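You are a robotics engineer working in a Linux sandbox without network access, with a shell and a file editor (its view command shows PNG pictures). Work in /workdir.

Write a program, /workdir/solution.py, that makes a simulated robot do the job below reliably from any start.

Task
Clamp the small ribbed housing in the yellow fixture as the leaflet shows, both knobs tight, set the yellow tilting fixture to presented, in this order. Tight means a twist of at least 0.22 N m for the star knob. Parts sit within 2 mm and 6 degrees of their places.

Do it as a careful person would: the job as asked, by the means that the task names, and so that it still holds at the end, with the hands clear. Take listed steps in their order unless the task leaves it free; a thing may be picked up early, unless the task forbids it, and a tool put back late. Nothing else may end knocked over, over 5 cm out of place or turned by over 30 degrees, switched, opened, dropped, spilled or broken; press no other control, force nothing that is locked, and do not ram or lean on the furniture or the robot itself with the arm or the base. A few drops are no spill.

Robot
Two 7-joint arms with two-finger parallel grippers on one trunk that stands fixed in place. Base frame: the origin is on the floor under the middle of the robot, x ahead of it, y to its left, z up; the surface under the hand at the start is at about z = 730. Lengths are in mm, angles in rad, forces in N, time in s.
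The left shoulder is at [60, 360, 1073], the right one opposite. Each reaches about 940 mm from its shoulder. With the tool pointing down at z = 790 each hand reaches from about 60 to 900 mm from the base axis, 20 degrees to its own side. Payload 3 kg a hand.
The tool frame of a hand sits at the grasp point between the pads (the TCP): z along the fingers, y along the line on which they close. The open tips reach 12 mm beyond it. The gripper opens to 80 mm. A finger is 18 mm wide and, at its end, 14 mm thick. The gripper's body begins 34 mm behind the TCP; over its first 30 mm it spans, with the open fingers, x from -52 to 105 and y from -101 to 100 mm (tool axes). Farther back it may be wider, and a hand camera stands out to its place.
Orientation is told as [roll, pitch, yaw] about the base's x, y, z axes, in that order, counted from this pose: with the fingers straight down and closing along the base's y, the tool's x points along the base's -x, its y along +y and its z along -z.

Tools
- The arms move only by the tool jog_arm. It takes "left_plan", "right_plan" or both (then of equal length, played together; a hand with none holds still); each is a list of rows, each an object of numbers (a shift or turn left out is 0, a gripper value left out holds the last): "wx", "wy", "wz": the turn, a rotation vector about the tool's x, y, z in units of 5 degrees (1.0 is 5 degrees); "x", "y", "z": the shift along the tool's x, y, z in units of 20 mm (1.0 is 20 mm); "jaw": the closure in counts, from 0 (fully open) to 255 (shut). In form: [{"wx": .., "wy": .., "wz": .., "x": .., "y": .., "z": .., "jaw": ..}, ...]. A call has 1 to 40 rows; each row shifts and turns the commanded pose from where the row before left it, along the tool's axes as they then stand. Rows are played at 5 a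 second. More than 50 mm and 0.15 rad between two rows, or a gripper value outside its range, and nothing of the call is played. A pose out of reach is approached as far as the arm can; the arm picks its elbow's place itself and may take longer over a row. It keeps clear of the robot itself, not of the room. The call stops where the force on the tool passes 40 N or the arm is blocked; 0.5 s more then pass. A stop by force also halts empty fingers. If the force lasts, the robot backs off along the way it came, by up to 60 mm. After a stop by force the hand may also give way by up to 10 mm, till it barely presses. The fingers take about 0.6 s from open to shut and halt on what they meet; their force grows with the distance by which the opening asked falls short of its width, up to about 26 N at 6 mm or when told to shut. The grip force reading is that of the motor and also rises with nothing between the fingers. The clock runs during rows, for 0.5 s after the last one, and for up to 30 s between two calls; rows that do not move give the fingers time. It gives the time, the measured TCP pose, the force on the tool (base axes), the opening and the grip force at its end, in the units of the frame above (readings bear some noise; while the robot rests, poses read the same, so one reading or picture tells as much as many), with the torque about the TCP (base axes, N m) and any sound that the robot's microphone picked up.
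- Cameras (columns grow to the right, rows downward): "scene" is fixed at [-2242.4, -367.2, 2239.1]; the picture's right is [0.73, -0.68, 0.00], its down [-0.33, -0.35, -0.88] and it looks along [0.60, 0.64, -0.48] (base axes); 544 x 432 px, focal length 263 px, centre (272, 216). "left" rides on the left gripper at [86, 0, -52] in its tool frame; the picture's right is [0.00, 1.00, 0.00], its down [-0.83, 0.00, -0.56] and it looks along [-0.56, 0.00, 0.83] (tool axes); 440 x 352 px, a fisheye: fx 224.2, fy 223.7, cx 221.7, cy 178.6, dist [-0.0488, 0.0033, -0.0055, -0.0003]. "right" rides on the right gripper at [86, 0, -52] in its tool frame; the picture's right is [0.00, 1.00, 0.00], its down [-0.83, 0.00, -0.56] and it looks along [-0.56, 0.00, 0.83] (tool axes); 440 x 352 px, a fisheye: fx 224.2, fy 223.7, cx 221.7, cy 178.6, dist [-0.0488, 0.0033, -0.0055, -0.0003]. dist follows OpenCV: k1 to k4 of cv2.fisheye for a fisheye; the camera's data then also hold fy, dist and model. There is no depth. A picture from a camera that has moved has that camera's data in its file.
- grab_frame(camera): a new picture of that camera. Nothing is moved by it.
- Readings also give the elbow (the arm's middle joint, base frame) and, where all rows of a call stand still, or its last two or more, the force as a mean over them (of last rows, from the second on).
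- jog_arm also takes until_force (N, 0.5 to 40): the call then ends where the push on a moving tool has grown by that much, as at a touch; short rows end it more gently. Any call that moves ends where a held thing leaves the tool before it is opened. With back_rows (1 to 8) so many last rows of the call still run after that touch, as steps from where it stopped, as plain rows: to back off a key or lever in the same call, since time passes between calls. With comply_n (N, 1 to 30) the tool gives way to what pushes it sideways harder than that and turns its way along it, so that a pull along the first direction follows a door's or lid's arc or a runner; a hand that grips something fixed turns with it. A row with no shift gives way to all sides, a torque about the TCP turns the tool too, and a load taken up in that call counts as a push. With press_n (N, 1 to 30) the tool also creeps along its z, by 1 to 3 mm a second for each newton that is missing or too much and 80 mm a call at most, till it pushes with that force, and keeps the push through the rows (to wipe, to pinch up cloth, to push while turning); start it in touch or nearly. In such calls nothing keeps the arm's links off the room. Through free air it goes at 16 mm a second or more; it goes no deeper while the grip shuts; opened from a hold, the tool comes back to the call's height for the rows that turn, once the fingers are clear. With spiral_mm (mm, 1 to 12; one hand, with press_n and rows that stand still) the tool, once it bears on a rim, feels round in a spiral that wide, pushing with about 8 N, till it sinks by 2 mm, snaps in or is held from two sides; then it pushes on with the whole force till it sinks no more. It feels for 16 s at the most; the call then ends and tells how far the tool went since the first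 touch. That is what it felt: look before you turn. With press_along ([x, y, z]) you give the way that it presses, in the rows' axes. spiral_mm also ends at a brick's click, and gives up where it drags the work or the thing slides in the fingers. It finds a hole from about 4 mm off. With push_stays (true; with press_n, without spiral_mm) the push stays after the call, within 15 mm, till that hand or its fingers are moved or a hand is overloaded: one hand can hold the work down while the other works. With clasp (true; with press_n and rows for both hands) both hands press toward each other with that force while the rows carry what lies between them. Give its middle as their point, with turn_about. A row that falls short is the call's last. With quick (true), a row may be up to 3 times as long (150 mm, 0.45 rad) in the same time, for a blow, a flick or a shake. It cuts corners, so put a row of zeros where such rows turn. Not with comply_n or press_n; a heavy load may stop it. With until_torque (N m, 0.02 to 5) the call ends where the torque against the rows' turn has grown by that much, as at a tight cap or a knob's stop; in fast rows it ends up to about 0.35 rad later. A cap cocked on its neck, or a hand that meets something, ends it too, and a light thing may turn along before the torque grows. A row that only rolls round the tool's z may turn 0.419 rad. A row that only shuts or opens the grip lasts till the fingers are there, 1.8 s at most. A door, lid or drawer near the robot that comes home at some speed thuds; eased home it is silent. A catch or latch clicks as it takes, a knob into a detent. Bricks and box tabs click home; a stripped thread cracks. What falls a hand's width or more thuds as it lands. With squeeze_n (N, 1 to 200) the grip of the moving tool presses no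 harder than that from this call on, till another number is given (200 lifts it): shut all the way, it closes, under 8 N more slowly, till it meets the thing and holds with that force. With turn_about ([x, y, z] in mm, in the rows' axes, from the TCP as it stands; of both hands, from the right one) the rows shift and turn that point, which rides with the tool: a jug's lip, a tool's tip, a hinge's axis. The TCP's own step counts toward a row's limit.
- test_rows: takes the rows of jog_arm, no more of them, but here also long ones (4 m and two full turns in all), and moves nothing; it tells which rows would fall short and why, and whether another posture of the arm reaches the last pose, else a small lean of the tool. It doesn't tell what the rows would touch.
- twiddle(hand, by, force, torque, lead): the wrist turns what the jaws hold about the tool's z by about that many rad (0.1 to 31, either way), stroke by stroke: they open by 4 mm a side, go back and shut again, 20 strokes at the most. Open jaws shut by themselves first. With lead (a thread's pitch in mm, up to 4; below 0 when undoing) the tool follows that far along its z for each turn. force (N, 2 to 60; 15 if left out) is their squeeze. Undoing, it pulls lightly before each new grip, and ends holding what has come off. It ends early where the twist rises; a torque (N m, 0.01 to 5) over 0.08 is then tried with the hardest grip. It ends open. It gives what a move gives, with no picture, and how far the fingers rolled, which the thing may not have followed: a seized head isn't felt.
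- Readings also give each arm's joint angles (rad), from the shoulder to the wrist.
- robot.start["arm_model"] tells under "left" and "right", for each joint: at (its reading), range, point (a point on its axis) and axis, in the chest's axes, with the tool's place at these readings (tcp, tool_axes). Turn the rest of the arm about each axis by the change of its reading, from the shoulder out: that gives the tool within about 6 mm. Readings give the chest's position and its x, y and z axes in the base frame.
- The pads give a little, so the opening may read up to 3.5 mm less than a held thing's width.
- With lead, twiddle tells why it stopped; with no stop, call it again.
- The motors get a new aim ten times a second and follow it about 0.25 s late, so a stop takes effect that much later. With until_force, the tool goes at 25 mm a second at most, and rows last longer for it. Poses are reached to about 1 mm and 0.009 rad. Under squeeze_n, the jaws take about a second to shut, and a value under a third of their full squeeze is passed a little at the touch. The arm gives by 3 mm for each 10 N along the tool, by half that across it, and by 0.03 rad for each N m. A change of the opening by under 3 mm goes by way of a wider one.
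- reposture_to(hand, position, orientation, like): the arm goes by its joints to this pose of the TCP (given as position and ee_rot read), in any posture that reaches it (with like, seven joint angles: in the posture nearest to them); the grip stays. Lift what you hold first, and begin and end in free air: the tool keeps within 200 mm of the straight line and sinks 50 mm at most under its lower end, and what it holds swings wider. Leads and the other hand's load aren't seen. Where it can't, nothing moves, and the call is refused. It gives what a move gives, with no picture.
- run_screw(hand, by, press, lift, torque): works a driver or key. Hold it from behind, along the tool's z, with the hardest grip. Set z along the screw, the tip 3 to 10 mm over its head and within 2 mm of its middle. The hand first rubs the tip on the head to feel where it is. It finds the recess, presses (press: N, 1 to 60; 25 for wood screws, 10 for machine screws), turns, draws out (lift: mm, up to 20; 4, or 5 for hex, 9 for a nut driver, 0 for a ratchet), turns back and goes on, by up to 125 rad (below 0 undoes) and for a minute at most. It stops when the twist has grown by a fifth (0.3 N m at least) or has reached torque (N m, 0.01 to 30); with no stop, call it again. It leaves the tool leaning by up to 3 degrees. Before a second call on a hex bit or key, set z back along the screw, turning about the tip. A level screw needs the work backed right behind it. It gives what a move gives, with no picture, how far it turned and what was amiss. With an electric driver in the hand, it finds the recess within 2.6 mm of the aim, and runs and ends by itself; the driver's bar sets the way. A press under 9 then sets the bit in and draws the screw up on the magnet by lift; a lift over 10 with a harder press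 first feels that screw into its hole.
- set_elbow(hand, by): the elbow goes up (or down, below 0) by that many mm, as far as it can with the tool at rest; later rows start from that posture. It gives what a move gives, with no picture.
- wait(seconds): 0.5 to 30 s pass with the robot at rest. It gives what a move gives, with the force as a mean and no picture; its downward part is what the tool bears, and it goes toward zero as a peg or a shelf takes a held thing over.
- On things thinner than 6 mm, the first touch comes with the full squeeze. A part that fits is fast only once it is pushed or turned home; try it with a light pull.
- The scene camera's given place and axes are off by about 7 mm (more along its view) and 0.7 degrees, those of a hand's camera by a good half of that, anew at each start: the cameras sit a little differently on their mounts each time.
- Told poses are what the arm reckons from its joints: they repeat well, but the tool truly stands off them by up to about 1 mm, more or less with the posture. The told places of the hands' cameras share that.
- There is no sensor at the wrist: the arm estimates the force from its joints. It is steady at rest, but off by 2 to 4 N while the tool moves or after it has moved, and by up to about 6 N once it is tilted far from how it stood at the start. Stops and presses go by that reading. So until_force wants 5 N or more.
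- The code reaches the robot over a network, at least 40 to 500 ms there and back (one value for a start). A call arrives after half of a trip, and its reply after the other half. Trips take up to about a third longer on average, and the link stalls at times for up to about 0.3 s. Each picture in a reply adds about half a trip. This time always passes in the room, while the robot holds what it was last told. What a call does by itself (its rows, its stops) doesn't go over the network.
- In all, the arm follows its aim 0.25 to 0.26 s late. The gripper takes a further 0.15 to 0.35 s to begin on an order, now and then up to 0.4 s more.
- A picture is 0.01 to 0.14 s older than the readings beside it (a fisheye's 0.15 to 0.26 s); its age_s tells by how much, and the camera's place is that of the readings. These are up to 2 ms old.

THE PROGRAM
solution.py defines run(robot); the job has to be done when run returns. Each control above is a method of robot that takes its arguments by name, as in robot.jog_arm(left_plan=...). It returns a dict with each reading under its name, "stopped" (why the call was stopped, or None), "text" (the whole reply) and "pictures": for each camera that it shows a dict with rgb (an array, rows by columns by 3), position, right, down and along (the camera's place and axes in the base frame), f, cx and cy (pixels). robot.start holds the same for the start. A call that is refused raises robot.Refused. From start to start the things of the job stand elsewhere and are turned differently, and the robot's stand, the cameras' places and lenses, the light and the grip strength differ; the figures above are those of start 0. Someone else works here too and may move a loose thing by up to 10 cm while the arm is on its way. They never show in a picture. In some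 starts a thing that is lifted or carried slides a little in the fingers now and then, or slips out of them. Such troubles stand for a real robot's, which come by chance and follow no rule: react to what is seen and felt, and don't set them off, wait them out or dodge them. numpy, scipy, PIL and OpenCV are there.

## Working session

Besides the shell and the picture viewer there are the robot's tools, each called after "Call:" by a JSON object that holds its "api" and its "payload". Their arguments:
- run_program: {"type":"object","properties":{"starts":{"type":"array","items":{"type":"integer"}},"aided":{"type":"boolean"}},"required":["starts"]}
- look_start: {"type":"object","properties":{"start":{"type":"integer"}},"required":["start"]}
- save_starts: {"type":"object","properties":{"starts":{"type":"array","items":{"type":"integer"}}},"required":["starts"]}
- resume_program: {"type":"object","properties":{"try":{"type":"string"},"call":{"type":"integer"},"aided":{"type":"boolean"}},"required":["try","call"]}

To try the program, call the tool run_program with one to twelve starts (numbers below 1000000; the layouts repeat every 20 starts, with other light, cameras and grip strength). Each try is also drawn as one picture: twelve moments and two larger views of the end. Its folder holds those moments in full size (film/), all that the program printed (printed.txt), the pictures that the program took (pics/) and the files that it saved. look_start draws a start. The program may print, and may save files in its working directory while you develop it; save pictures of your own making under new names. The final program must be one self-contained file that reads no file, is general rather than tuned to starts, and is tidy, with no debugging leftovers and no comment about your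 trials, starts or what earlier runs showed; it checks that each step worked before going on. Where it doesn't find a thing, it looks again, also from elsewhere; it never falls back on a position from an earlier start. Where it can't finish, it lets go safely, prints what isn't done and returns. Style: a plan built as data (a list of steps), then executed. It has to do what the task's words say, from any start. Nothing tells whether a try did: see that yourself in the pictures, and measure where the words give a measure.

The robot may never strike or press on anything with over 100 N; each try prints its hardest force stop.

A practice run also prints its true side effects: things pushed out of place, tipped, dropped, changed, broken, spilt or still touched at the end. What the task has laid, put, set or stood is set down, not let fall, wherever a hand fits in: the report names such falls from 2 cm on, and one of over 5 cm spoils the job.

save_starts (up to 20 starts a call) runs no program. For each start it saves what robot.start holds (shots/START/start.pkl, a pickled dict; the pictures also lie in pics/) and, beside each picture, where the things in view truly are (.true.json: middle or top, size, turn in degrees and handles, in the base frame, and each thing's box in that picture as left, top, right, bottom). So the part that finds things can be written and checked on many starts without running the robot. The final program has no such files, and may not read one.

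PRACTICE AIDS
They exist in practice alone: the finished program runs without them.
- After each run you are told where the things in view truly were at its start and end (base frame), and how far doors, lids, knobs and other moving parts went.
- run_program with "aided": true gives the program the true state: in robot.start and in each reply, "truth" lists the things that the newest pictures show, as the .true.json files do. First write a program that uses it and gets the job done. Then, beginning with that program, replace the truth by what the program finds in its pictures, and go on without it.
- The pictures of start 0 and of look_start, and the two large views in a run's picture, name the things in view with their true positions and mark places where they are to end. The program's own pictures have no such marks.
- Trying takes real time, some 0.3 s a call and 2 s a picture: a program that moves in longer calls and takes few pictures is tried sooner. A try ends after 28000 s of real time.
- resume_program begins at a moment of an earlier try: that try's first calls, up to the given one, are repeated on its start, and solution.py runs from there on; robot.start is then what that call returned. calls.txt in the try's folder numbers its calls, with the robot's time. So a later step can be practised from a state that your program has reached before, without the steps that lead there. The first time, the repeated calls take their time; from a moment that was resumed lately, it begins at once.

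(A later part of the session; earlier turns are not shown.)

```bash
cd /workdir/dev; cat src/50_arm.py src/60_grasp.py
```

```text
# ---------------------------------------------------------------- the arms

SHOULDERS = {"left": (60.0, 360.0, 1073.0), "right": (60.0, -360.0, 1073.0)}
TWIST_RANGE = {"left": (-209.0, 119.0), "right": (-119.0, 209.0)}
WRIST_REACH, FLANGE_DEPTH, WRIST_OFFSET = 714.0, 207.0, 88.0
UPPER_ARM, FOREARM, FOREARM_CRANK = 326.6, 392.8, 12.1
# Balls round the forearm: how far back from the wrist, how far toward the other arm, and radius.
FOREARM_BALLS = np.array([(0, 0, 65), (0, 85, 62), (75, 80, 55), (150, 55, 60), (220, 0, 70)])
TWIST_MARGIN = 14.0
TOUCH = 8.0


def tool_at(x, y, z, yaw=0.0, pitch=0.0):
    """A pose of the tool. With yaw and pitch zero it points down, the camera toward -x."""
    return flat(x, y, z, yaw) @ frame(turn=(0, pitch, 0)) @ POINTING_DOWN


def row_between(a, b):
    step = inverse(a) @ b
    values = np.r_[step[:3, 3] / 20, turn_of(step) / 5]
    return dict(zip(("x", "y", "z", "wx", "wy", "wz"), map(float, values)))


def jaw_row(width):
    return {"jaw": int(np.clip(round(255 * (1 - width / FULLY_OPEN)), 0, 255))}


class Arm:
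    """One arm: its reach, its pose as far as it is known, and its calls to the robot."""

    def __init__(self, robot, side):
        self.robot, self.side = robot, side
        self.shoulder = np.array(SHOULDERS[side])
        self.mount = np.eye(4)
        self.bias = np.zeros(3)
        self.reading = dict(robot.start)
        self.shunned = []
        self.pose = self.measured()

    def read(self, name):
        return np.array(self.reading[f"{self.side}_{name}"], float)

    @property
    def width(self):
        return float(self.read("gripper_width"))

    def measured(self):
        turn = Rotation.from_euler("xyz", self.read("ee_rot")).as_rotvec(degrees=True)
        return frame(self.read("position") + self.bias, turn) @ POINTING_DOWN

    def wrist(self, pose):
        """The wrist's place, and how far the last joint is turned, for poses of the tool."""
        x, y, z, tip = np.moveaxis(np.asarray(pose)[..., :3, :], -1, 0)
        flange = tip - FLANGE_DEPTH * z
        a, b = (np.sum((self.shoulder - flange) * axis, axis=-1) for axis in (x, y))
        inward = unit(a[..., None] * x + b[..., None] * y)
        middle = np.mean(TWIST_RANGE[self.side])
        return flange + WRIST_OFFSET * inward, middle + wrapped(np.degrees(np.arctan2(b, a)) - middle)

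    def forearm(self, poses):
        """The centres of the forearm's balls for poses of the tool, with the elbow up."""
        wrist, z = self.wrist(poses)[0], poses[:, :3, 2]
        for _ in range(2):
            span = np.linalg.norm(self.shoulder - wrist, axis=1, keepdims=True)
            line = (self.shoulder - wrist) / span
            cosine = (span ** 2 + FOREARM ** 2 - UPPER_ARM ** 2) / (2 * span * FOREARM)
            rise = np.arccos(np.clip(cosine, -1, 1)) + math.radians(FOREARM_CRANK)
            back = line * np.cos(rise) + unit(UP - line * line[:, 2:]) * np.sin(rise)
            across = unit(np.cross(back, z))
            wrist = poses[:, :3, 3] - FLANGE_DEPTH * z + WRIST_OFFSET * np.cross(z, across)
        axes = np.stack([back, np.sign(self.shoulder[1]) * across], axis=1)
        return wrist[:, None] + FOREARM_BALLS[:, :2] @ axes

    def stretch(self, pose):
        return np.linalg.norm(self.wrist(pose)[0] - self.shoulder, axis=-1)

    def reaches(self, pose, slack=0.0):
        low, high = TWIST_RANGE[self.side]
        twist, margin = self.wrist(pose)[1], TWIST_MARGIN - slack
        return ((self.stretch(pose) <= WRIST_REACH + slack / 3)
                & (twist >= low + margin) & (twist <= high - margin))

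    def shuns(self, poses):
        """Which poses are close to one that the arm has failed to come to."""
        close = np.zeros(len(poses), bool)
        for failed in self.shunned:
            close |= np.linalg.norm((poses - failed)[:, :3] * [50, 50, 50, 1], axis=(1, 2)) < 20
        return close

    def clearances(self, poses, balls, boxes):
        """For each pose of the tool, the least gap between the boxes and the forearm or the balls
        that the tool carries."""
        poses = np.asarray(poses)
        centres = balls[:, :3] @ poses[:, :3, :3].transpose(0, 2, 1) + poses[:, None, :3, 3]
        centres = np.concatenate([centres, self.forearm(poses)], axis=1)
        radii = np.r_[balls[:, 3], FOREARM_BALLS[:, 2]]
        least = np.full(len(poses), 40.0)
        for box in boxes:
            near = np.linalg.norm(centres - box.middle[:3, 3], axis=-1) < (
                np.linalg.norm(box.half) + radii + least[:, None])
            gaps = np.full(near.shape, np.inf)
            gaps[near] = box.distance(centres[near])
            least = np.minimum(least, (gaps - radii).min(axis=1))
        return least

    def drawn_in(self, pose):
        """The pose, moved level toward the shoulder as far as the arm's length asks."""
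        for _ in range(200):
            if self.stretch(pose) <= WRIST_REACH - 5:
                break
            toward = (self.shoulder - self.wrist(pose)[0]) * [1, 1, 0]
            pose = shifted(pose, 3 * unit(toward))
        return pose

    def coordinates(self, pose):
        """Position, swing away from upright, and the yaw that the last joint's range allows."""
        axis = pose[:3, 2]
        swing = unit(np.cross(axis, UP)) * math.degrees(math.acos(np.clip(-axis[2], -1, 1)))
        yaw = yaw_of(frame(turn=-swing) @ pose @ POINTING_DOWN)
        wrist, twist = self.wrist(pose)
        about = math.degrees(math.atan2(*(wrist - self.shoulder)[1::-1])) + twist
        return np.r_[pose[:3, 3], swing, about + wrapped(yaw - about)]

    def path(self, poses, step=40.0, turn=7.0):
        """Poses from the first of these through the others, in small steps."""
        path = [poses[0]]
        for a, b in itertools.pairwise(map(self.coordinates, poses)):
            angle = np.linalg.norm((b - a)[3:6]) + abs((b - a)[6])
            count = math.ceil(max(np.linalg.norm((b - a)[:3]) / step, angle / turn) - 1e-3)
            for c in np.linspace(a, b, count + 1)[1:]:
                path.append(frame(c[:3], c[3:6]) @ tool_at(0, 0, 0, c[6]))
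        return path

    def call(self, control, **arguments):
        try:
            reply = getattr(self.robot, control)(**arguments)
        except self.robot.Refused as refusal:
            raise Trouble(f"the {self.side} arm refused a call: {refusal}") from refusal
        self.reading.update(reply)
        return reply

    def play(self, rows, **options):
        """Play rows. Returns why they were stopped, or None."""
        for first in range(0, len(rows), 40):
            plan = {f"{self.side}_plan": rows[first:first + 40]}
            stopped = self.call("jog_arm", **plan, **options)["stopped"]
            if stopped:
                self.pose = self.measured()
                if "left the tool" in stopped:
                    raise Slip(f"something slipped from the {self.side} hand")
                return stopped
        return None

    def glide(self, *poses, step=40.0, turn=7.0, **options):
        """Go straight through these poses. Returns why the move was stopped, or None."""
        path = self.path([self.pose, *poses], step, turn)
        if len(path) < 2:
            return None
        stopped = self.play([row_between(a, b) for a, b in itertools.pairwise(path)] + [{}], **options)
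        if not stopped:
            distance, angle = apart(self.measured(), path[-1])
            if distance > 8 or angle > 3:
                self.pose = self.measured()
                return f"it fell {distance:.0f} mm and {angle:.0f} degrees short"
            self.pose = path[-1]
        return stopped

    def go(self, *poses, **options):
        """Like glide, where nothing should be in the way; if something is, the arm backs off."""
        path = self.path([self.pose, *poses], 10.0, 2.0)
        stopped = self.glide(*poses, **options)
        if stopped:
            reached = np.argmin([sum(apart(pose, self.pose)) for pose in path])
            self.glide(path[max(reached - 5, 0)])
            raise Trouble(f"the {self.side} arm was stopped: {stopped}")

    def feel(self, goal, step=5.0):
        """Go gently toward a pose till something bears against the tool. Returns the distance left."""
        for _ in range(4):
            before = self.pose
            if not self.glide(goal, step=step, until_force=TOUCH) or apart(before, self.pose)[0] < 2:
                break
        return apart(self.pose, goal)[0]

    def slide_on(self, goal):
        """Lower a held part over its pin or stud; if it lands on the tip, feel round for the hole."""
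        self.feel(raised(goal, -5), step=3)
        if self.pose[2, 3] - goal[2, 3] > 3:
            self.play([{}] * 3, press_n=TOUCH, spiral_mm=4, press_along=(-self.pose[2, :3]).tolist())
            self.pose = self.measured()
        return self.pose[2, 3] - goal[2, 3] <= 3 and distance_between(self.pose, goal) < 4.5

    def could_follow(self, poses):
        """Ask the robot whether the arm can go from here through these poses."""
        path = self.path([self.pose, *poses], 250.0, 45.0)
        rows = [row_between(a, b) for a, b in itertools.pairwise(path)][:40] or [{}]
        try:
            reply = self.robot.test_rows(**{f"{self.side}_plan": rows})
        except self.robot.Refused:
            return False
        return "short" not in reply["text"]

    def set_jaws(self, width):
        self.play([jaw_row(width), {}, {}])
        return self.width

    def roll(self, angle, rate, jaws=None, **options):
        """Roll about the tool's z, advancing as a right-hand thread would; first set the jaws."""
        count = math.ceil(abs(angle) / rate - 1e-6)
        step = flat(0, 0, THREAD_PITCH * angle / 360 / max(count, 1), angle / max(count, 1))
        rows = [row_between(np.eye(4), step)] * count
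        stopped = self.play(([] if jaws is None else [jaw_row(jaws), {}]) + rows + [{}], **options)
        if not stopped:
            self.pose = self.pose @ np.linalg.matrix_power(step, count)
        return stopped

    def look(self):
        """A new picture; the camera's place also tells the tool's pose best."""
        picture = self.call("grab_frame", camera=self.side)["pictures"][self.side]
        view = View(picture, self, self.width)
        self.pose = view.tool
        self.bias = self.pose[:3, 3] - self.read("position")
        return view


def viewpoints(arm, spot, boxes):
    """A few poses from which an arm's camera sees a spot on the table from different sides."""
    poses, sides = [], []
    for height, yaw in itertools.product((100, 140, 190, 250), range(0, 360, 20)):
        pose = arm.drawn_in(tool_at(*spot[:2], TABLE + height, yaw))
        eye = (pose @ CAMERA)[:3, 3]
        side = unit((eye - spot)[:2])
        if (all(side @ other < 0.1 for other in sides) and arm.reaches(pose)
                and not any(box.hides(eye, spot + 15 * UP) for box in boxes)
                and arm.clearances([pose], hand_balls(FULLY_OPEN), boxes)[0] > 15):
            poses.append(pose)
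            sides.append(side)
    return sorted(poses, key=lambda pose: arm.coordinates(pose)[6])


def table_up_to(height):
    return Box((200, 1400), (-1400, 1400), (TABLE - 300, TABLE + height))


# Ways up from a pose: straight, or drifting to one side by so much for each mm of height.
ASCENTS = [UP] + [(*point, 1.0) for drift in (0.2, 0.5) for point in circle(0, 0, drift)[::6]]


def route(arm, start, goal, balls, boxes):
    """Poses that lead from start to goal: up, across as low as is clear, and down. Or None."""
    across = boxes + [table_up_to(LOOSE_HEIGHT)]

    def clear(poses, things, gap):
        path = arm.path(poses, 10.0, 5.0)
        return (arm.reaches(path, slack=10.0)[1:-1].all()
                and arm.clearances(path, balls, things).min() >= gap)

    def top_of(pose, z, ascents, margin):
        height = z - pose[2, 3]
        tops = [arm.drawn_in(shifted(pose, height * np.array(way))) for way in ascents] if height > 0 else [pose]
        gap = min(arm.clearances([pose], balls, boxes)[0] - 18 / margin, margin / 3)
        free = itertools.compress(tops, arm.clearances(tops, balls, across) >= margin)
        return next((top for top in free if clear([pose, top], boxes, gap)), None)

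    heights = np.arange(min(start[2, 3], goal[2, 3]), TABLE + 440, 20.0)
    for (ascents, margin), z in itertools.product(((ASCENTS[:1], 12), (ASCENTS, 12), (ASCENTS, 5)), heights):
        first, last = top_of(start, z, ascents, margin), top_of(goal, z, ascents, margin)
        if first is not None and last is not None:
            middle = (arm.coordinates(first) + arm.coordinates(last)) / 2
            halfway = arm.drawn_in(frame(middle[:3], middle[3:6]) @ tool_at(0, 0, 0, middle[6]))
            if clear([first, halfway, last], across, margin):
                return [first, halfway, last, goal]
    return None


# ---------------------------------------------------------------- choosing grasps

# `held` is the part's pose in the tool's frame; `opening` is the jaws' width on the way in.
Grasp = namedtuple("Grasp", "cost arm thing grip held opening")
# A carry ends on the part's seat or, if not `seated`, on the table. If it has a `trail` of tool
# poses, the part is not lifted but drawn along by a fingertip.
Carry = namedtuple("Carry", "cost grasp destination seated trail", defaults=[()])
PAD_MIDDLE = frame((0, 0, 5))
TILTS = (0, 5, -5, 10, -10, 15, -15, 20, -20, 25, -25, 30, -30, 37, -37, 45, -45)
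LEAST_GAP, EASY_GAP, HOVER = 2.5, 9.0, 60.0
DETOUR_COST, DRAG_COST = 6.0, 14.0
DRAG_STEP = 8.0


def tool_pose(grasp):
    return grasp.thing.pose @ inverse(grasp.held)


def approach_gaps(arm, poses, opening, boxes, own=()):
    """How much room the hand has on the upright way down to each pose; less if out of reach.

    Only the fingers may come near the table and the boxes in `own`.
    """
    beyond = np.maximum(arm.stretch(poses) - WRIST_REACH, 0)
    possible = arm.reaches(poses) & arm.reaches(raised(poses, HOVER)) & ~arm.shuns(poses)
    gaps = np.where(possible, EASY_GAP, -15 - beyond)
    checks = [(0, BODY_BALLS, [table_up_to(3), *own])]
    checks += [(height, hand_balls(opening), boxes) for height in np.linspace(0, HOVER, 4)]
    for height, balls, things in checks:
        possible = gaps >= LEAST_GAP
        gaps[possible] = np.minimum(gaps[possible],
                                    arm.clearances(raised(poses[possible], height), balls, things))
    return gaps


def approach_costs(arm, poses, opening, boxes, own=()):
    """Zero for a pose that is easy to come to, infinite for one that is not possible."""
    gaps = approach_gaps(arm, poses, opening, boxes, own)
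    strain = np.maximum(arm.stretch(poses) - WRIST_REACH + 24, 0) / 15
    crossing = np.maximum(-poses[:, 1, 3] / arm.shoulder[1], 0)
    return np.where(gaps >= LEAST_GAP, 0.15 * (EASY_GAP - gaps) ** 2 + strain + crossing, np.inf)


@functools.cache
def hold(grip_height, grip, tilt):
    """A part's pose in the tool's frame; the tool is tilted about the line on which it closes."""
    slant = math.radians(abs(tilt))
    height = max(grip_height, 2 + 7 * math.cos(slant) + 9 * math.sin(slant))
    return PAD_MIDDLE @ inverse(tool_at(grip.x, 0, height, grip.yaw, tilt))


def tilt_cost(tilt):
    """A tilt is a nuisance, the more so if it gives the camera a grazing view of the part."""
    return abs(tilt) / 10 + max(-tilt - 10, 0) / 6


def grasps(arms, thing, boxes, square=True):
    """The ways to take a thing from the table, the easiest first."""
    found, grips = [], [grip for grip in thing.kind.grips if grip.square == square]
    for arm, width in itertools.product(arms, sorted({grip.width for grip in grips})):
        choices = [(grip, tilt) for grip in grips if grip.width == width for tilt in TILTS]
        holds = [hold(thing.kind.grip_height, *choice) for choice in choices]
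        openings = [min(width + spare, FULLY_OPEN) for spare in (24, 13)]
        costs = np.array([approach_costs(arm, thing.pose @ inverse(holds), opening, boxes, boxes_of([thing]))
                          for opening in openings]) + [[0], [0.7]]
        found += [Grasp(cost.min() + tilt_cost(tilt), arm, thing, grip, held, openings[cost.argmin()])
                  for cost, held, (grip, tilt) in zip(costs.T, holds, choices) if cost.min() < np.inf]
    return sorted(found, key=lambda grasp: grasp.cost)


def release_width(width):
    return min(width + 16, FULLY_OPEN)


def carries(options, destinations, boxes, seated, count):
    """The easiest few ways to bring a thing to one of the destinations with one of the grasps."""
    found = []
    for grasp in options:
        if len(found) >= count and grasp.cost >= found[count - 1].cost:
            break
        poses = np.asarray(destinations) @ inverse(grasp.held)
        costs = (approach_costs(grasp.arm, poses, release_width(grasp.grip.width), boxes)
                 + np.abs(grasp.arm.wrist(poses)[1]) / 400)
        if costs.min() < np.inf:
            found.append(Carry(grasp.cost + costs.min(), grasp, destinations[costs.argmin()], seated))
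            found.sort(key=lambda carry: carry.cost)
    return found[:count]


def free_spots(arms, fixture, boxes):
    """Roomy places on the table before and beside the fixture, the nearest to both arms first."""
    spots = apply(fixture, Chart((-280, 41), (-320, 321), 40.0).points(0).reshape(-1, 3))
    room = np.min([box.distance(spots + 10 * UP) for box in boxes], axis=0)
    spots = spots[(room > 85) & (spots[:, 0] > 370)]
    return sorted(spots, key=lambda spot: max(np.linalg.norm(spot - arm.shoulder) for arm in arms))


def detours(arms, options, seats, fixture, boxes):
    """Ways to bring a thing to a place on the table from which it can go to its seat."""
    kind = options[0].thing.kind
    for spot in free_spots(arms, fixture, boxes)[:4]:
        stops = [flat(*spot, yaw) for yaw in range(0, kind.period, kind.period // 6)]
        stops = [stop @ flat(0, 0, 0, yaw) for stop in stops
                 if any(carry.cost < DETOUR_COST for carry in carries(
                     grasps(arms, Thing(kind, stop), boxes), seats, boxes, True, 1))
                 for yaw in range(0, 360, kind.period)]
        found = carries(options, stops, boxes, False, 3) if stops else []
        if found:
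            return [carry._replace(cost=carry.cost + DETOUR_COST) for carry in found]
    return []


def rightings(arms, thing, fixture, boxes):
    """Ways to set a fallen part down so that it can be righted or, failing that, in the open."""
    (turn, _, shove), found = thing.kind.righting, []
    options = grasps(arms, thing, boxes)
    for rest, extra in ((resting(thing.kind, frame(turn=turn)), 0), (np.eye(4), DETOUR_COST)):
        for yaw in range(0, 360, 180 if shove else 30):
            swept = boxes + [box for y, _ in shove[-1:]
                             for box in placed(boxes, frame(apply(flat(0, 0, 0, yaw), (0, -y, 0))))]
            stops = [flat(*spot, yaw) @ rest for spot in free_spots(arms, fixture, swept)[:3]]
            found += [carry._replace(cost=carry.cost + DETOUR_COST + extra)
                      for carry in (carries(options, stops, swept, False, 1) if stops else [])]
        if found:
            break
    return found


FINGERTIP = Grip(0, 0, 0, False)


def fingertip_on(point, slants):
    """Poses of the tool, slanted by (yaw, pitch, roll), with the shut fingers' lowest corner on a point."""
    poses = np.tile(POINTING_DOWN, (len(slants), 1, 1))
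    poses[:, :3, :3] = Rotation.from_euler("ZYX", slants, degrees=True).as_matrix() @ POINTING_DOWN[:3, :3]
    corners = list(itertools.product((9, -9), (14, -14), [12])) @ poses[:, :3, :3].transpose(0, 2, 1)
    poses[:, :3, 3] = point - corners[np.arange(len(poses)), corners[..., 2].argmin(axis=1)]
    return poses


def roomiest(arm, point, slants, boxes, own):
    """The indices of the slants that leave the hand most room over a point, and their gaps."""
    gaps = approach_gaps(arm, fingertip_on(point, slants), 0, boxes, own)
    gaps[np.abs(slants[:, 1:]).min(axis=1) < 6] = -np.inf
    best = np.argsort(-gaps, kind="stable")[:20]
    return best, gaps[best]


def scattered(slants, by):
    """Ten of each slant: itself and nine that differ a little."""
    noise = np.random.default_rng(0).normal(0, by, (len(slants), 10, 3))
    return (slants[:, None] + noise * (np.arange(10) > 0)[:, None]).reshape(-1, 3)


def ways_to_touch(arm, point, boxes, own):
    """Slants with which a fingertip can rest on a point, found by narrowing a random search."""
    slants = np.random.default_rng(0).uniform((-180, -45, -32), (180, 45, 32), (1500, 3))
    for scatter in (8, 6, 4, 3, 2):
        slants = scattered(slants[roomiest(arm, point, slants, boxes, own)[0]], scatter)
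    best, gaps = roomiest(arm, point, slants, boxes, own)
    return slants[best[gaps >= LEAST_GAP]], gaps[0]


def trail_of(arm, point, slants, heading, thing, boxes):
    """The longest run of poses in which the fingertip draws a thing along; the hand may pivot."""
    body = np.vstack([box.balls(5) for box in boxes_of([thing])])
    trails, shifts = slants[:, None], np.outer(np.arange(0, 240, DRAG_STEP), heading)
    for shift in shifts[1:]:
        slants = scattered(trails[:, -1], 1.5)
        own = placed(boxes_of([thing]), frame(shift))
        best, gaps = roomiest(arm, point + shift, slants, boxes, own)
        best = best[gaps >= LEAST_GAP]
        room = min((box.distance(body[:, :3] + shift) - body[:, 3]).min() for box in boxes)
        if not len(best) or room < 4:
            break
        trails = np.concatenate([trails[best // 10], slants[best, None]], axis=1)
    return fingertip_on(point + shifts[:trails.shape[1]], trails[0])


def drags(arms, thing, fixture, boxes):
    """Ways to draw a thing along the table with one fingertip, to where it can be gripped."""
    kind, starts, trails = thing.kind, [], []
    for touch, arm in itertools.product(kind.touches, arms):
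        point = apply(thing.pose, touch)
        slants, gap = ways_to_touch(arm, point, boxes, boxes_of([thing]))
        starts += [(gap, arm, point, slants)] if len(slants) else []
    starts.sort(key=lambda start: -start[0])
    for turn in range(0, 360, 30):
        heading = (fixture @ flat(0, 0, 0, turn))[:3, 0]
        # A knob topples unless it is touched behind its middle.
        usable = [start for start in starts
                  if kind.name != KNOB.name or (start[2] - thing.pose[:3, 3]) @ heading < -9]
        ways = [(trail_of(arm, point, slants, heading, thing, boxes), arm, heading)
                for _, arm, point, slants in usable[:2]]
        trails += sorted(ways, key=lambda way: len(way[0]))[-1:]
    found = []
    for steps, (trail, arm, heading) in itertools.product((3, 5, 8, 12, 16, 20, 25), trails):
        if steps < len(trail) and not any(carry.cost < DRAG_COST + 3 for carry in found):
            there = Thing(kind, shifted(thing.pose, steps * DRAG_STEP * heading))
            grasp = Grasp(0, arm, thing, FINGERTIP, inverse(trail[0]) @ thing.pose, 0)
            found += [Carry(DRAG_COST + then.cost, grasp, there.pose, False, trail[:steps + 1])
                      for square in (True, False) for then in grasps(arms, there, boxes, square)[:1]]
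    return found


def easiest_carry(arms, bench, seat):
    """The easiest way to bring a part to a seat or, failing that, to a better place. Or None."""
    seats = [bench.fixture @ flat(*seat.place, turn) for turn in seat.turns]

    def straight(thing, boxes):
        if thing.kind.righting:
            return []
        return carries(grasps(arms, thing, boxes), seats, boxes, True, 1)

    def by_detour(thing, boxes):
        if thing.kind.righting:
            return rightings(arms, thing, bench.fixture, boxes)
        rough = [grasp._replace(cost=grasp.cost + 1) for grasp in grasps(arms, thing, boxes, False)]
        options = sorted(grasps(arms, thing, boxes) + rough, key=lambda grasp: grasp.cost)
        return detours(arms, options, seats, bench.fixture, boxes) if options else []

    def by_drag(thing, boxes):
        return drags(arms, thing, bench.fixture, boxes)

    found = []
    for ways, worth in ((straight, 0), (by_detour, DETOUR_COST), (by_drag, DRAG_COST + 3)):
        for thing in bench.lying(seat.kind):
            if not any(carry.cost < worth for carry in found):
                found += ways(thing, bench.boxes(without=thing))
    return min(found, key=lambda carry: carry.cost, default=None)
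```

```bash
cd /workdir/dev; cat src/70_bench.py src/80_job.py
```

```text
# ---------------------------------------------------------------- what stands where

class Bench:
    """What is known of the table: the fixture, the leaflets, and the parts, loose or seated."""

    def __init__(self):
        self.fixture = None
        self.leaflets, self.loose, self.seated = [], [], {}

    def standing(self):
        leaflets = [box for pose in self.leaflets for box in placed(LEAFLET, pose)]
        return fixture_boxes(self.fixture) + leaflets + boxes_of(self.seated.values())

    def boxes(self, without=None):
        return self.standing() + boxes_of(thing for thing in self.loose if thing is not without)

    def forget(self, gone):
        self.loose = [thing for thing in self.loose if thing is not gone]

    def due(self, kind):
        """How many parts of a kind should be lying on the table."""
        return STOCK[kind.name] - sum(thing.kind.name == kind.name for thing in self.seated.values())

    def lying(self, kind):
        return [thing for thing in self.loose if thing.kind.name == kind.name]

    def lacks(self, kind):
        return len(self.lying(kind)) < self.due(kind)

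    def notice(self, views, around, reach):
        """Bring the upright loose parts up to date with what some pictures show round a place."""
        def remoteness(thing, others):
            return min((distance_between(thing.pose, other.pose) for other in others), default=np.inf)

        chart, loose = Chart.around(around, reach, 2.0), []
        for kind in filter(self.due, (HOUSING, STRAP, KNOB)):
            fallen = [thing for thing in self.lying(kind) if thing.kind.righting]
            seen = [thing for thing in spot_parts(views, kind, chart, self.standing())
                    if remoteness(thing, fallen) > 20]
            unseen = [thing for thing in self.lying(kind) if remoteness(thing, seen) > 20]
            unseen.sort(key=lambda thing: -remoteness(thing, seen))
            loose += (seen + unseen)[:self.due(kind)]
        self.loose = loose

    def look_again(self, view, thing):
        """A part as a closer picture shows it, turned as near to its old pose as its symmetry
        allows; None if it is no longer there."""
        self.forget(thing)
        if thing.kind.righting:
            pose, fit = fit_part([view], thing.kind, thing.pose, self.standing())
            self.loose += [Thing(thing.kind, pose)] * bool(fit.support > 0.75 * PLAINLY_SEEN)
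        self.notice([view], thing.pose, 150)
        for other in self.loose:
            turn = wrapped(yaw_of(other.pose) - yaw_of(thing.pose), thing.kind.period)
            if other.kind is thing.kind and distance_between(other.pose, thing.pose) < 12 and abs(turn) < 15:
                self.forget(other)
                self.loose.append(Thing(other.kind, flat(*other.pose[:3, 3], yaw_of(thing.pose) + turn)))
                return self.loose[-1]
        return None

    def fixture_in(self, view, hidden_by=()):
        """The fixture's pose as one picture shows it; this cancels the arm's own small errors."""
        blockers = placed(FIXTURE_BLOCKERS, self.fixture) + boxes_of([*self.seated.values(), *hidden_by])
        pose, fit = fit_near(view, FIXTURE_EDGES, self.fixture, blockers, (1, 1, 0.7, 0.15, 0.15, 0.2), (4, 3, 2, 2))
        return pose if fit.support > 0.4 else self.fixture

    def shows_seated(self, view, thing):
        """Whether a picture shows a part at a pose on the fixture; a knob may have any yaw."""
        kind = thing.kind
        pose = self.fixture_in(view, [thing]) @ inverse(self.fixture) @ thing.pose
        blockers = placed(FIXTURE_BLOCKERS, self.fixture) + placed(kind.walls, pose)
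        fits = [fit_near(view, kind.edges, pose @ flat(0, 0, 0, yaw), blockers, (1, 1, 0.5, 1, 1, 4))[1]
                for yaw in (range(0, 60, 10) if kind is KNOB else [0])]
        fit = max(fits, key=lambda fit: fit.support)
        return fit.support > PLAINLY_SEEN and np.abs(fit.values[:5]).max() < 3.5


# ---------------------------------------------------------------- the job

PARKING = {"left": tool_at(420, 440, 1100), "right": tool_at(420, -440, 1100)}
SURVEY_REACH, MOST_ATTEMPTS = 520.0, 14
KNOB_OPENING, KNOB_GRIP = 52.0, KNOB_TIGHT + 21.0
TURNS_TO_CONTACT = (KNOB_STARTED - KNOB_TIGHT) / THREAD_PITCH
TIGHTENING_TORQUES = (0.48, 0.36)


class Job:
    """The steps of the job. Each raises Trouble if it fails, and can then be tried again."""

    def __init__(self, robot):
        self.robot = robot
        self.arms = [Arm(robot, side) for side in SHOULDERS]
        self.bench = Bench()
        self.load = None
        self.touched = None
        self.calibrated = set()
        self.rounds = 0
        self.attempts, self.turns = Counter(), Counter()
        self.tilt = 0.0

    # ------------------------------------------------------------ moving about

    def move(self, arm, goal, width=None, then=()):
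        """Go round all that is known to a pose, setting the jaws on the way."""
        balls = [hand_balls(round(arm.width)), hand_balls(round(width or arm.width))]
        if self.load and self.load.arm is arm:
            balls += [box.balls(11) for box in placed(self.load.thing.kind.boxes, self.load.held)]
        way = route(arm, arm.pose, goal, np.vstack(balls), self.bench.boxes())
        if way is None or not arm.could_follow([*way, *then]):
            raise Trouble(f"the {arm.side} arm finds no way to its goal")
        first, halfway, last, _ = way
        arm.go(first)
        if width is not None and abs(arm.width - width) > 2:
            arm.set_jaws(width)
        arm.go(halfway, last)
        arm.go(goal)

    def park(self, but=None):
        for arm in self.arms:
            if arm is not but and apart(arm.pose, PARKING[arm.side])[0] > 20:
                self.move(arm, PARKING[arm.side])

    def hover(self, arm, pose, width=None, height=HOVER):
        """Come to rest over a pose; if the arm cannot, it shuns that pose from then on."""
        self.park(but=arm)
        try:
            self.move(arm, raised(pose, height), width, [pose])
        except Slip:
            raise
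        except Trouble:
            arm.shunned.append(pose)
            raise

    def descend(self, arm, pose):
        if arm.feel(pose) > 3:
            arm.shunned.append(pose)
            raise Trouble(f"the {arm.side} hand met something on its way down")

    def let_go(self, arm):
        arm.set_jaws(release_width(arm.width))
        self.load = None
        arm.go(raised(arm.pose, HOVER), step=15)

    def recover(self):
        """After a trouble: set down what is held, let go of what is fixed, and see what is where."""
        if self.load and self.load.arm.width > 3:
            self.lay_aside()
        self.load = None
        for arm in self.arms:
            if arm.width > 3 and arm.read("gripper_force") > 8:
                arm.set_jaws(release_width(arm.width))
        if self.touched:
            grasp, self.touched = self.touched, None
            self.look_for(grasp.arm, grasp.thing.kind, grasp.arm.pose)

    # ------------------------------------------------------------ looking about

    def looks_from(self, arm, poses):
        """Pictures from those of some poses that the arm can come to."""
        self.park(but=arm)
        views = []
        for pose in map(arm.drawn_in, poses):
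            if (arm.clearances([pose], hand_balls(FULLY_OPEN), self.bench.boxes())[0] > 5
                    and succeeds(self.move, arm, pose, FULLY_OPEN)):
                views.append(arm.look())
        return views

    def overviews(self, arm):
        """Poses high over the arm's half of the table; they differ from round to round."""
        side = np.sign(arm.shoulder[1])
        x, z, pitch = ((0, 320, 25), (-130, 270, 20), (10, 250, 10))[self.rounds % 3]
        return [self.bench.fixture @ tool_at(x, side * y, z, 0, pitch) for y in (290, 50)]

    def find_fixture(self):
        views = [View(self.robot.start["pictures"][arm.side], arm, arm.width) for arm in self.arms]
        for arm, y in itertools.product(self.arms, (400, 150)):
            if spot_fixture(views) is None:
                arm.go(tool_at(560, np.sign(arm.shoulder[1]) * y, 1150, 0, 10))
                views.append(arm.look())
        self.bench.fixture = spot_fixture(views)
        if self.bench.fixture is None:
            raise Trouble("the fixture is not to be seen")
        self.bench.leaflets = spot_leaflets(views, self.bench.fixture)

    def calibrate(self, arm, views):
        """Learn how an arm's camera sits on its mount. Returns the pictures taken for it."""
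        side, fixture = np.sign(arm.shoulder[1]), self.bench.fixture
        places = ((-10, 165, 0), (0, 215, side * 55), (0, 215, -side * 90))
        close = self.looks_from(arm, [fixture @ tool_at(x, 0, z, yaw) for x, z, yaw in places])
        mount, fixture, support = fit_cameras(views + close, fixture)
        if support < 0.6 or len(views + close) < 4:
            raise Trouble(f"the {arm.side} camera's pictures do not fit the fixture")
        arm.mount, self.bench.fixture = mount, fixture
        self.calibrated.add(arm)
        return close

    def survey(self):
        """Look over the whole table with both hands. Returns the pictures."""
        bench, views = self.bench, []
        arms = sorted(self.arms, key=lambda arm: -apart(arm.pose, PARKING[arm.side])[0])
        tours = [(arm, self.overviews(arm)) for arm in arms]
        self.rounds += 1
        for arm, poses in tours:
            own = self.looks_from(arm, poses)
            views += own if arm in self.calibrated else own + self.calibrate(arm, own)
        bench.leaflets = spot_leaflets(views, bench.fixture) or bench.leaflets
        bench.loose = [thing for thing in bench.loose if thing.kind.righting]
        bench.notice(views, bench.fixture, SURVEY_REACH)
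        return views

    def examine(self, kind, views, around, reach):
        """While a part is missing, look closely at what else the pictures show on the table."""
        bench, chart = self.bench, Chart.around(around, reach, 2.0)
        for spot in strangers(views, chart, bench.fixture, bench.boxes(), radius_of(kind)):
            if bench.lacks(kind):
                arm = min(self.arms, key=lambda arm: np.linalg.norm(arm.shoulder - spot))
                close = self.looks_from(arm, viewpoints(arm, spot, bench.boxes()))
                thing = identify(close, kind.name, spot, bench.boxes())
                bench.loose += [thing] if thing else []

    def look_for(self, arm, kind, place):
        """Look round a place for a part that has gone astray there."""
        above = [tool_at(*place[:2, 3], TABLE + height, yaw, 20)
                 for height, yaw in ((210, 0), (300, -np.sign(arm.shoulder[1]) * 60))]
        self.examine(kind, self.looks_from(arm, above), place, 200)

    # ------------------------------------------------------------ handling parts

    def install(self, seat):
        """Bring a part to its seat, by way of a better place on the table if need be."""
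        while seat.name not in self.bench.seated:
            self.attempts[seat.name] += 1
            if self.attempts[seat.name] > MOST_ATTEMPTS:
                raise Trouble(f"{seat.name} has not come to its seat")
            if self.bench.lacks(seat.kind):
                self.examine(seat.kind, self.survey(), self.bench.fixture, SURVEY_REACH)
            carry = easiest_carry(self.arms, self.bench, seat)
            if carry is None:
                self.bench.loose = []
                for arm in self.arms:
                    arm.shunned.clear()
                raise Trouble(f"no {seat.kind.name} is in sight and within reach")
            grasp = self.approach(carry)
            if grasp is None:
                continue
            if len(carry.trail):
                self.drag(grasp, carry.trail)
            else:
                self.take(grasp)
                if carry.seated:
                    self.insert(seat, carry.destination)
                else:
                    self.lay_down(carry.destination, shove=True)
            self.touched = None

    def approach(self, carry):
        """Hover over a part and look. Returns the grasp on it as seen, or None if the plan is stale."""
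        grasp, arm, planned = carry.grasp, carry.grasp.arm, carry.grasp.thing
        self.hover(arm, tool_pose(grasp), grasp.opening)
        thing = self.bench.look_again(arm.look(), planned)
        if thing is None:
            if self.bench.lacks(planned.kind):
                self.look_for(arm, planned.kind, planned.pose)
            return None
        grasp = grasp._replace(thing=thing)
        if len(carry.trail):
            return grasp if apart(tool_pose(grasp), carry.trail[0])[0] < 2 else None
        boxes = self.bench.boxes(without=thing)
        room = approach_gaps(arm, tool_pose(grasp)[None], grasp.opening, boxes)[0]
        return grasp if room >= LEAST_GAP else None

    def touch(self, grasp):
        """Note that a part is about to be disturbed, so that its place is no longer known."""
        self.bench.forget(grasp.thing)
        self.touched = grasp

    def drag(self, grasp, trail):
        """Draw a part along the table with a fingertip, from the hover."""
        arm = grasp.arm
        self.touch(grasp)
        self.descend(arm, raised(trail[0], 5))
        if arm.feel(raised(trail[0], -5), step=3) < 1:
            raise Trouble(f"the {arm.side} fingertip misses the {grasp.thing.kind.name}")
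        depth = arm.pose[2, 3] - trail[0, 2, 3] - 1.5
        arm.glide(*raised(trail, depth), until_force=2.5 * TOUCH)
        arm.go(raised(arm.pose, HOVER), step=15)
        self.look_for(arm, grasp.thing.kind, arm.pose)

    def take(self, grasp):
        """Grip a part from the hover, and lift it."""
        arm, pose = grasp.arm, tool_pose(grasp)
        self.touch(grasp)
        arm.go(raised(pose, HOVER - 8))
        self.descend(arm, pose)
        width = arm.set_jaws(0)
        if not (abs(width - grasp.grip.width) < 5 if grasp.grip.square else width > 6):
            arm.shunned.append(pose)
            raise Trouble(f"the {arm.side} hand closed to {width:.0f} mm on the {grasp.thing.kind.name}")
        self.load = grasp
        arm.go(raised(pose, HOVER), step=15)

    def measure_load(self):
        """See how the part sits in the fingers. Returns the picture."""
        arm, kind = self.load.arm, self.load.thing.kind
        view = arm.look()
        if arm.play([{}]) or arm.width < 3:
            raise Slip(f"the {kind.name} slipped from the {arm.side} hand")
        held, fit = fit_in_hand(view, kind, self.load.held)
        if fit.support < 0.3:
            raise Trouble(f"the {kind.name} sits oddly in the {arm.side} hand")
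        self.load = self.load._replace(held=held)
        return view

    def lay_down(self, place, shove=False):
        """Set the held part on the table; a fallen one may then be shoved over."""
        arm, kind = self.load.arm, self.load.thing.kind
        pose = place @ inverse(self.load.held)
        self.hover(arm, pose)
        if arm.feel(raised(pose, -8)) > 28:
            arm.shunned.append(pose)
            raise Trouble(f"the place for the {kind.name} is not free")
        if shove and kind.righting and kind.righting.shove:
            arm.set_jaws(kind.righting.opening)
            self.load = None
            shifts = apply(flat(0, 0, 0, yaw_of(place)), [(0, y, z) for y, z in kind.righting.shove])
            arm.go(*(shifted(arm.pose, shift + UP) for shift in shifts), step=5)
        self.let_go(arm)
        if kind.righting:
            self.look_for(arm, kind, place)
        else:
            self.bench.notice([arm.look()], place, 150)

    def lay_aside(self):
        """Set the held part down on a free spot or, failing that, where it came from."""
        boxes = self.bench.boxes()
        spots = free_spots(self.arms, self.bench.fixture, boxes)[:8]
        places = [flat(*spot, yaw) for spot in spots for yaw in range(0, 360, 30)]
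        ways = carries([self.load], places, boxes, False, 1) if places else []
        if not (ways and succeeds(self.lay_down, ways[0].destination)) and self.load:
            self.lay_down(flat(*self.load.thing.pose[:2, 3], TABLE, yaw_of(self.load.thing.pose)))

    def aim(self, seat, place):
        """Bring the held part just over its seat, by sight. Returns its seated pose as seen."""
        arm, in_fixture = self.load.arm, inverse(self.bench.fixture) @ place
        for _ in range(3):
            view = self.measure_load()
            carried = arm.pose @ self.load.held
            place = self.bench.fixture_in(view, [Thing(seat.kind, carried)]) @ in_fixture
            if seat.kind is KNOB:
                place = place @ flat(0, 0, 0, yaw_of(inverse(place) @ carried))
            distance, angle = apart(carried, raised(place, seat.lead + 6))
            arm.go(raised(place, seat.lead + 6) @ inverse(self.load.held), step=10)
            if distance < 1.5 and angle < 1.5:
                break
        return place

    def insert(self, seat, place):
        """Carry the held part to its seat, slide it home, and let go; take it back if it sits badly."""
        arm = self.load.arm
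        self.measure_load()
        self.hover(arm, place @ inverse(self.load.held), height=seat.lead + 16)
        for _ in range(3):
            seen = self.aim(seat, place)
            if arm.slide_on(seen @ inverse(self.load.held)):
                break
            arm.go(raised(seen, seat.lead + 10) @ inverse(self.load.held), step=10)
        else:
            raise Trouble(f"{seat.name} does not slide home")
        grasp = self.load._replace(thing=Thing(seat.kind, arm.pose @ self.load.held))
        origin = self.load.thing
        self.let_go(arm)
        if not self.sits(arm, seat, flat(*place[:3, 3], yaw_of(seen))):
            self.hover(arm, tool_pose(grasp), release_width(grasp.grip.width))
            self.take(grasp)
            self.load = self.load._replace(thing=origin)
            raise Trouble(f"{seat.name} does not sit as it should")

    def sits(self, arm, seat, place):
        """Whether a part is seen on its seat, from where the hand is or else from other sides."""
        if not self.bench.shows_seated(arm.look(), Thing(seat.kind, place)):
            poses = [tool_at(*place[:2, 3], TABLE + 210, yaw) for yaw in (-40, 40)]
            if not any(self.bench.shows_seated(view, Thing(seat.kind, place))
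                       for view in self.looks_from(arm, poses)):
                return False
        self.bench.seated[seat.name] = Thing(seat.kind, place)
        return True

    # ------------------------------------------------------------ turning the knobs

    def free_yaws(self, seat):
        """The arm that can turn a knob in the longest strokes, and its range of yaw there."""
        x, y, _ = apply(self.bench.fixture, seat.place)
        yaws = np.arange(-240, 241, 5)
        poses = np.array([tool_at(x, y, TABLE + KNOB_GRIP, yaw) for yaw in yaws])
        boxes = fixture_boxes(self.bench.fixture) + [box for pose in self.bench.leaflets for box in placed(LEAFLET, pose)]
        ranges = []
        for arm in self.arms:
            free = approach_gaps(arm, poses, KNOB_OPENING, boxes) >= 6
            for is_free, group in itertools.groupby(zip(free, yaws), key=lambda pair: pair[0]):
                run = [yaw for _, yaw in group]
                if is_free:
                    middle = poses[np.searchsorted(yaws, np.median(run))]
                    ranges.append((min(run[-1] - run[0], 210) - arm.stretch(middle) / 10, arm, run[0], run[-1]))
        if not ranges:
            raise Trouble(f"no hand has room to turn {seat.name}")
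        _, arm, low, high = max(ranges, key=lambda entry: entry[0])
        spare = max(high - low - 210, 0) / 2
        return arm, low + spare, high - spare

    def wind(self, seat, goal, torque, rate):
        """Turn a knob clockwise, stroke by stroke, till it has made so many turns in all.

        Ends sooner, and then returns True, if a fresh grip cannot move it on with this torque.
        """
        arm, low, high = self.free_yaws(seat)
        over = flat(*seat.place[:2], 0)
        pose = tool_at(*(self.bench.fixture @ over)[:2, 3], TABLE + KNOB_GRIP, high)
        self.hover(arm, pose, KNOB_OPENING, 30)
        self.descend(arm, shifted(pose, ((self.bench.fixture_in(arm.look()) - self.bench.fixture) @ over)[:3, 3]))
        firm = False
        for _ in range(60):
            left = 360 * (goal - self.turns[seat.name])
            if firm or left < 10:
                break
            arm.roll(arm.coordinates(arm.pose)[6] - high, 20, jaws=KNOB_OPENING)
            if abs(arm.set_jaws(0) - 32) > 5:
                del self.bench.seated[seat.name], self.turns[seat.name]
                raise Trouble(f"the {arm.side} hand does not find {seat.name}")
            stopped = arm.roll(min(high - low, left), rate, until_torque=torque)
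            turned = high - arm.coordinates(arm.pose)[6]
            self.turns[seat.name] += turned / 360
            firm = "torque" in (stopped or "") and turned < 10
        self.let_go(arm)
        return firm

    def run_down(self, seat):
        """Screw a knob down till it nearly bears on its strap; put it on again if it has come off."""
        self.install(seat)
        self.wind(seat, TURNS_TO_CONTACT - 0.3, 0.35, 20)

    def tighten(self, seat):
        if seat.name not in self.bench.seated:
            self.run_down(seat)
        if not any(self.wind(seat, self.turns[seat.name] + 2.5, torque, 4)
                   for torque in TIGHTENING_TORQUES):
            raise Trouble(f"{seat.name} does not come tight")
        place = self.bench.fixture @ flat(*seat.place[:2], KNOB_TIGHT)
        if not self.sits(self.free_yaws(seat)[0], seat, place):
            raise Trouble(f"{seat.name} is not seen down on its strap")

    # ------------------------------------------------------------ tilting

    def present(self):
        """Pull the lever toward the robot, up to its stop."""
        fixture = self.bench.fixture

        def on_lever(angle, reach=LEVER_GRIP):
            return fixture @ lever(angle) @ tool_at(0, 0, reach, 0, -10)

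        arc = [on_lever(angle) for angle in np.linspace(self.tilt, LEVER_TRAVEL, 17)]
        arm = min(self.arms, key=lambda arm: arm.stretch(arc[0]))
        self.park(but=arm)
        self.move(arm, on_lever(self.tilt, 190), 50, arc)
        self.descend(arm, arc[0])
        if abs(arm.set_jaws(0) - 22) > 4:
            raise Trouble(f"the {arm.side} hand does not find the lever")
        arm.go(*arc[1:])
        arm.glide(on_lever(LEVER_TRAVEL + 2), step=2, until_force=TOUCH)
        arm.set_jaws(50)
        arm.go(on_lever(LEVER_TRAVEL, 190), step=15)
        arm.go(raised(arm.pose, 80))
        views = self.looks_from(arm, [fixture @ tool_at(-90, y, 290, 0, 5) for y in (-60, 30)])
        self.tilt = tilt_seen(views, fixture)
        if self.tilt < LEVER_TRAVEL - 3:
            raise Trouble(f"the fixture is tilted by only {self.tilt:.0f} degrees")
```

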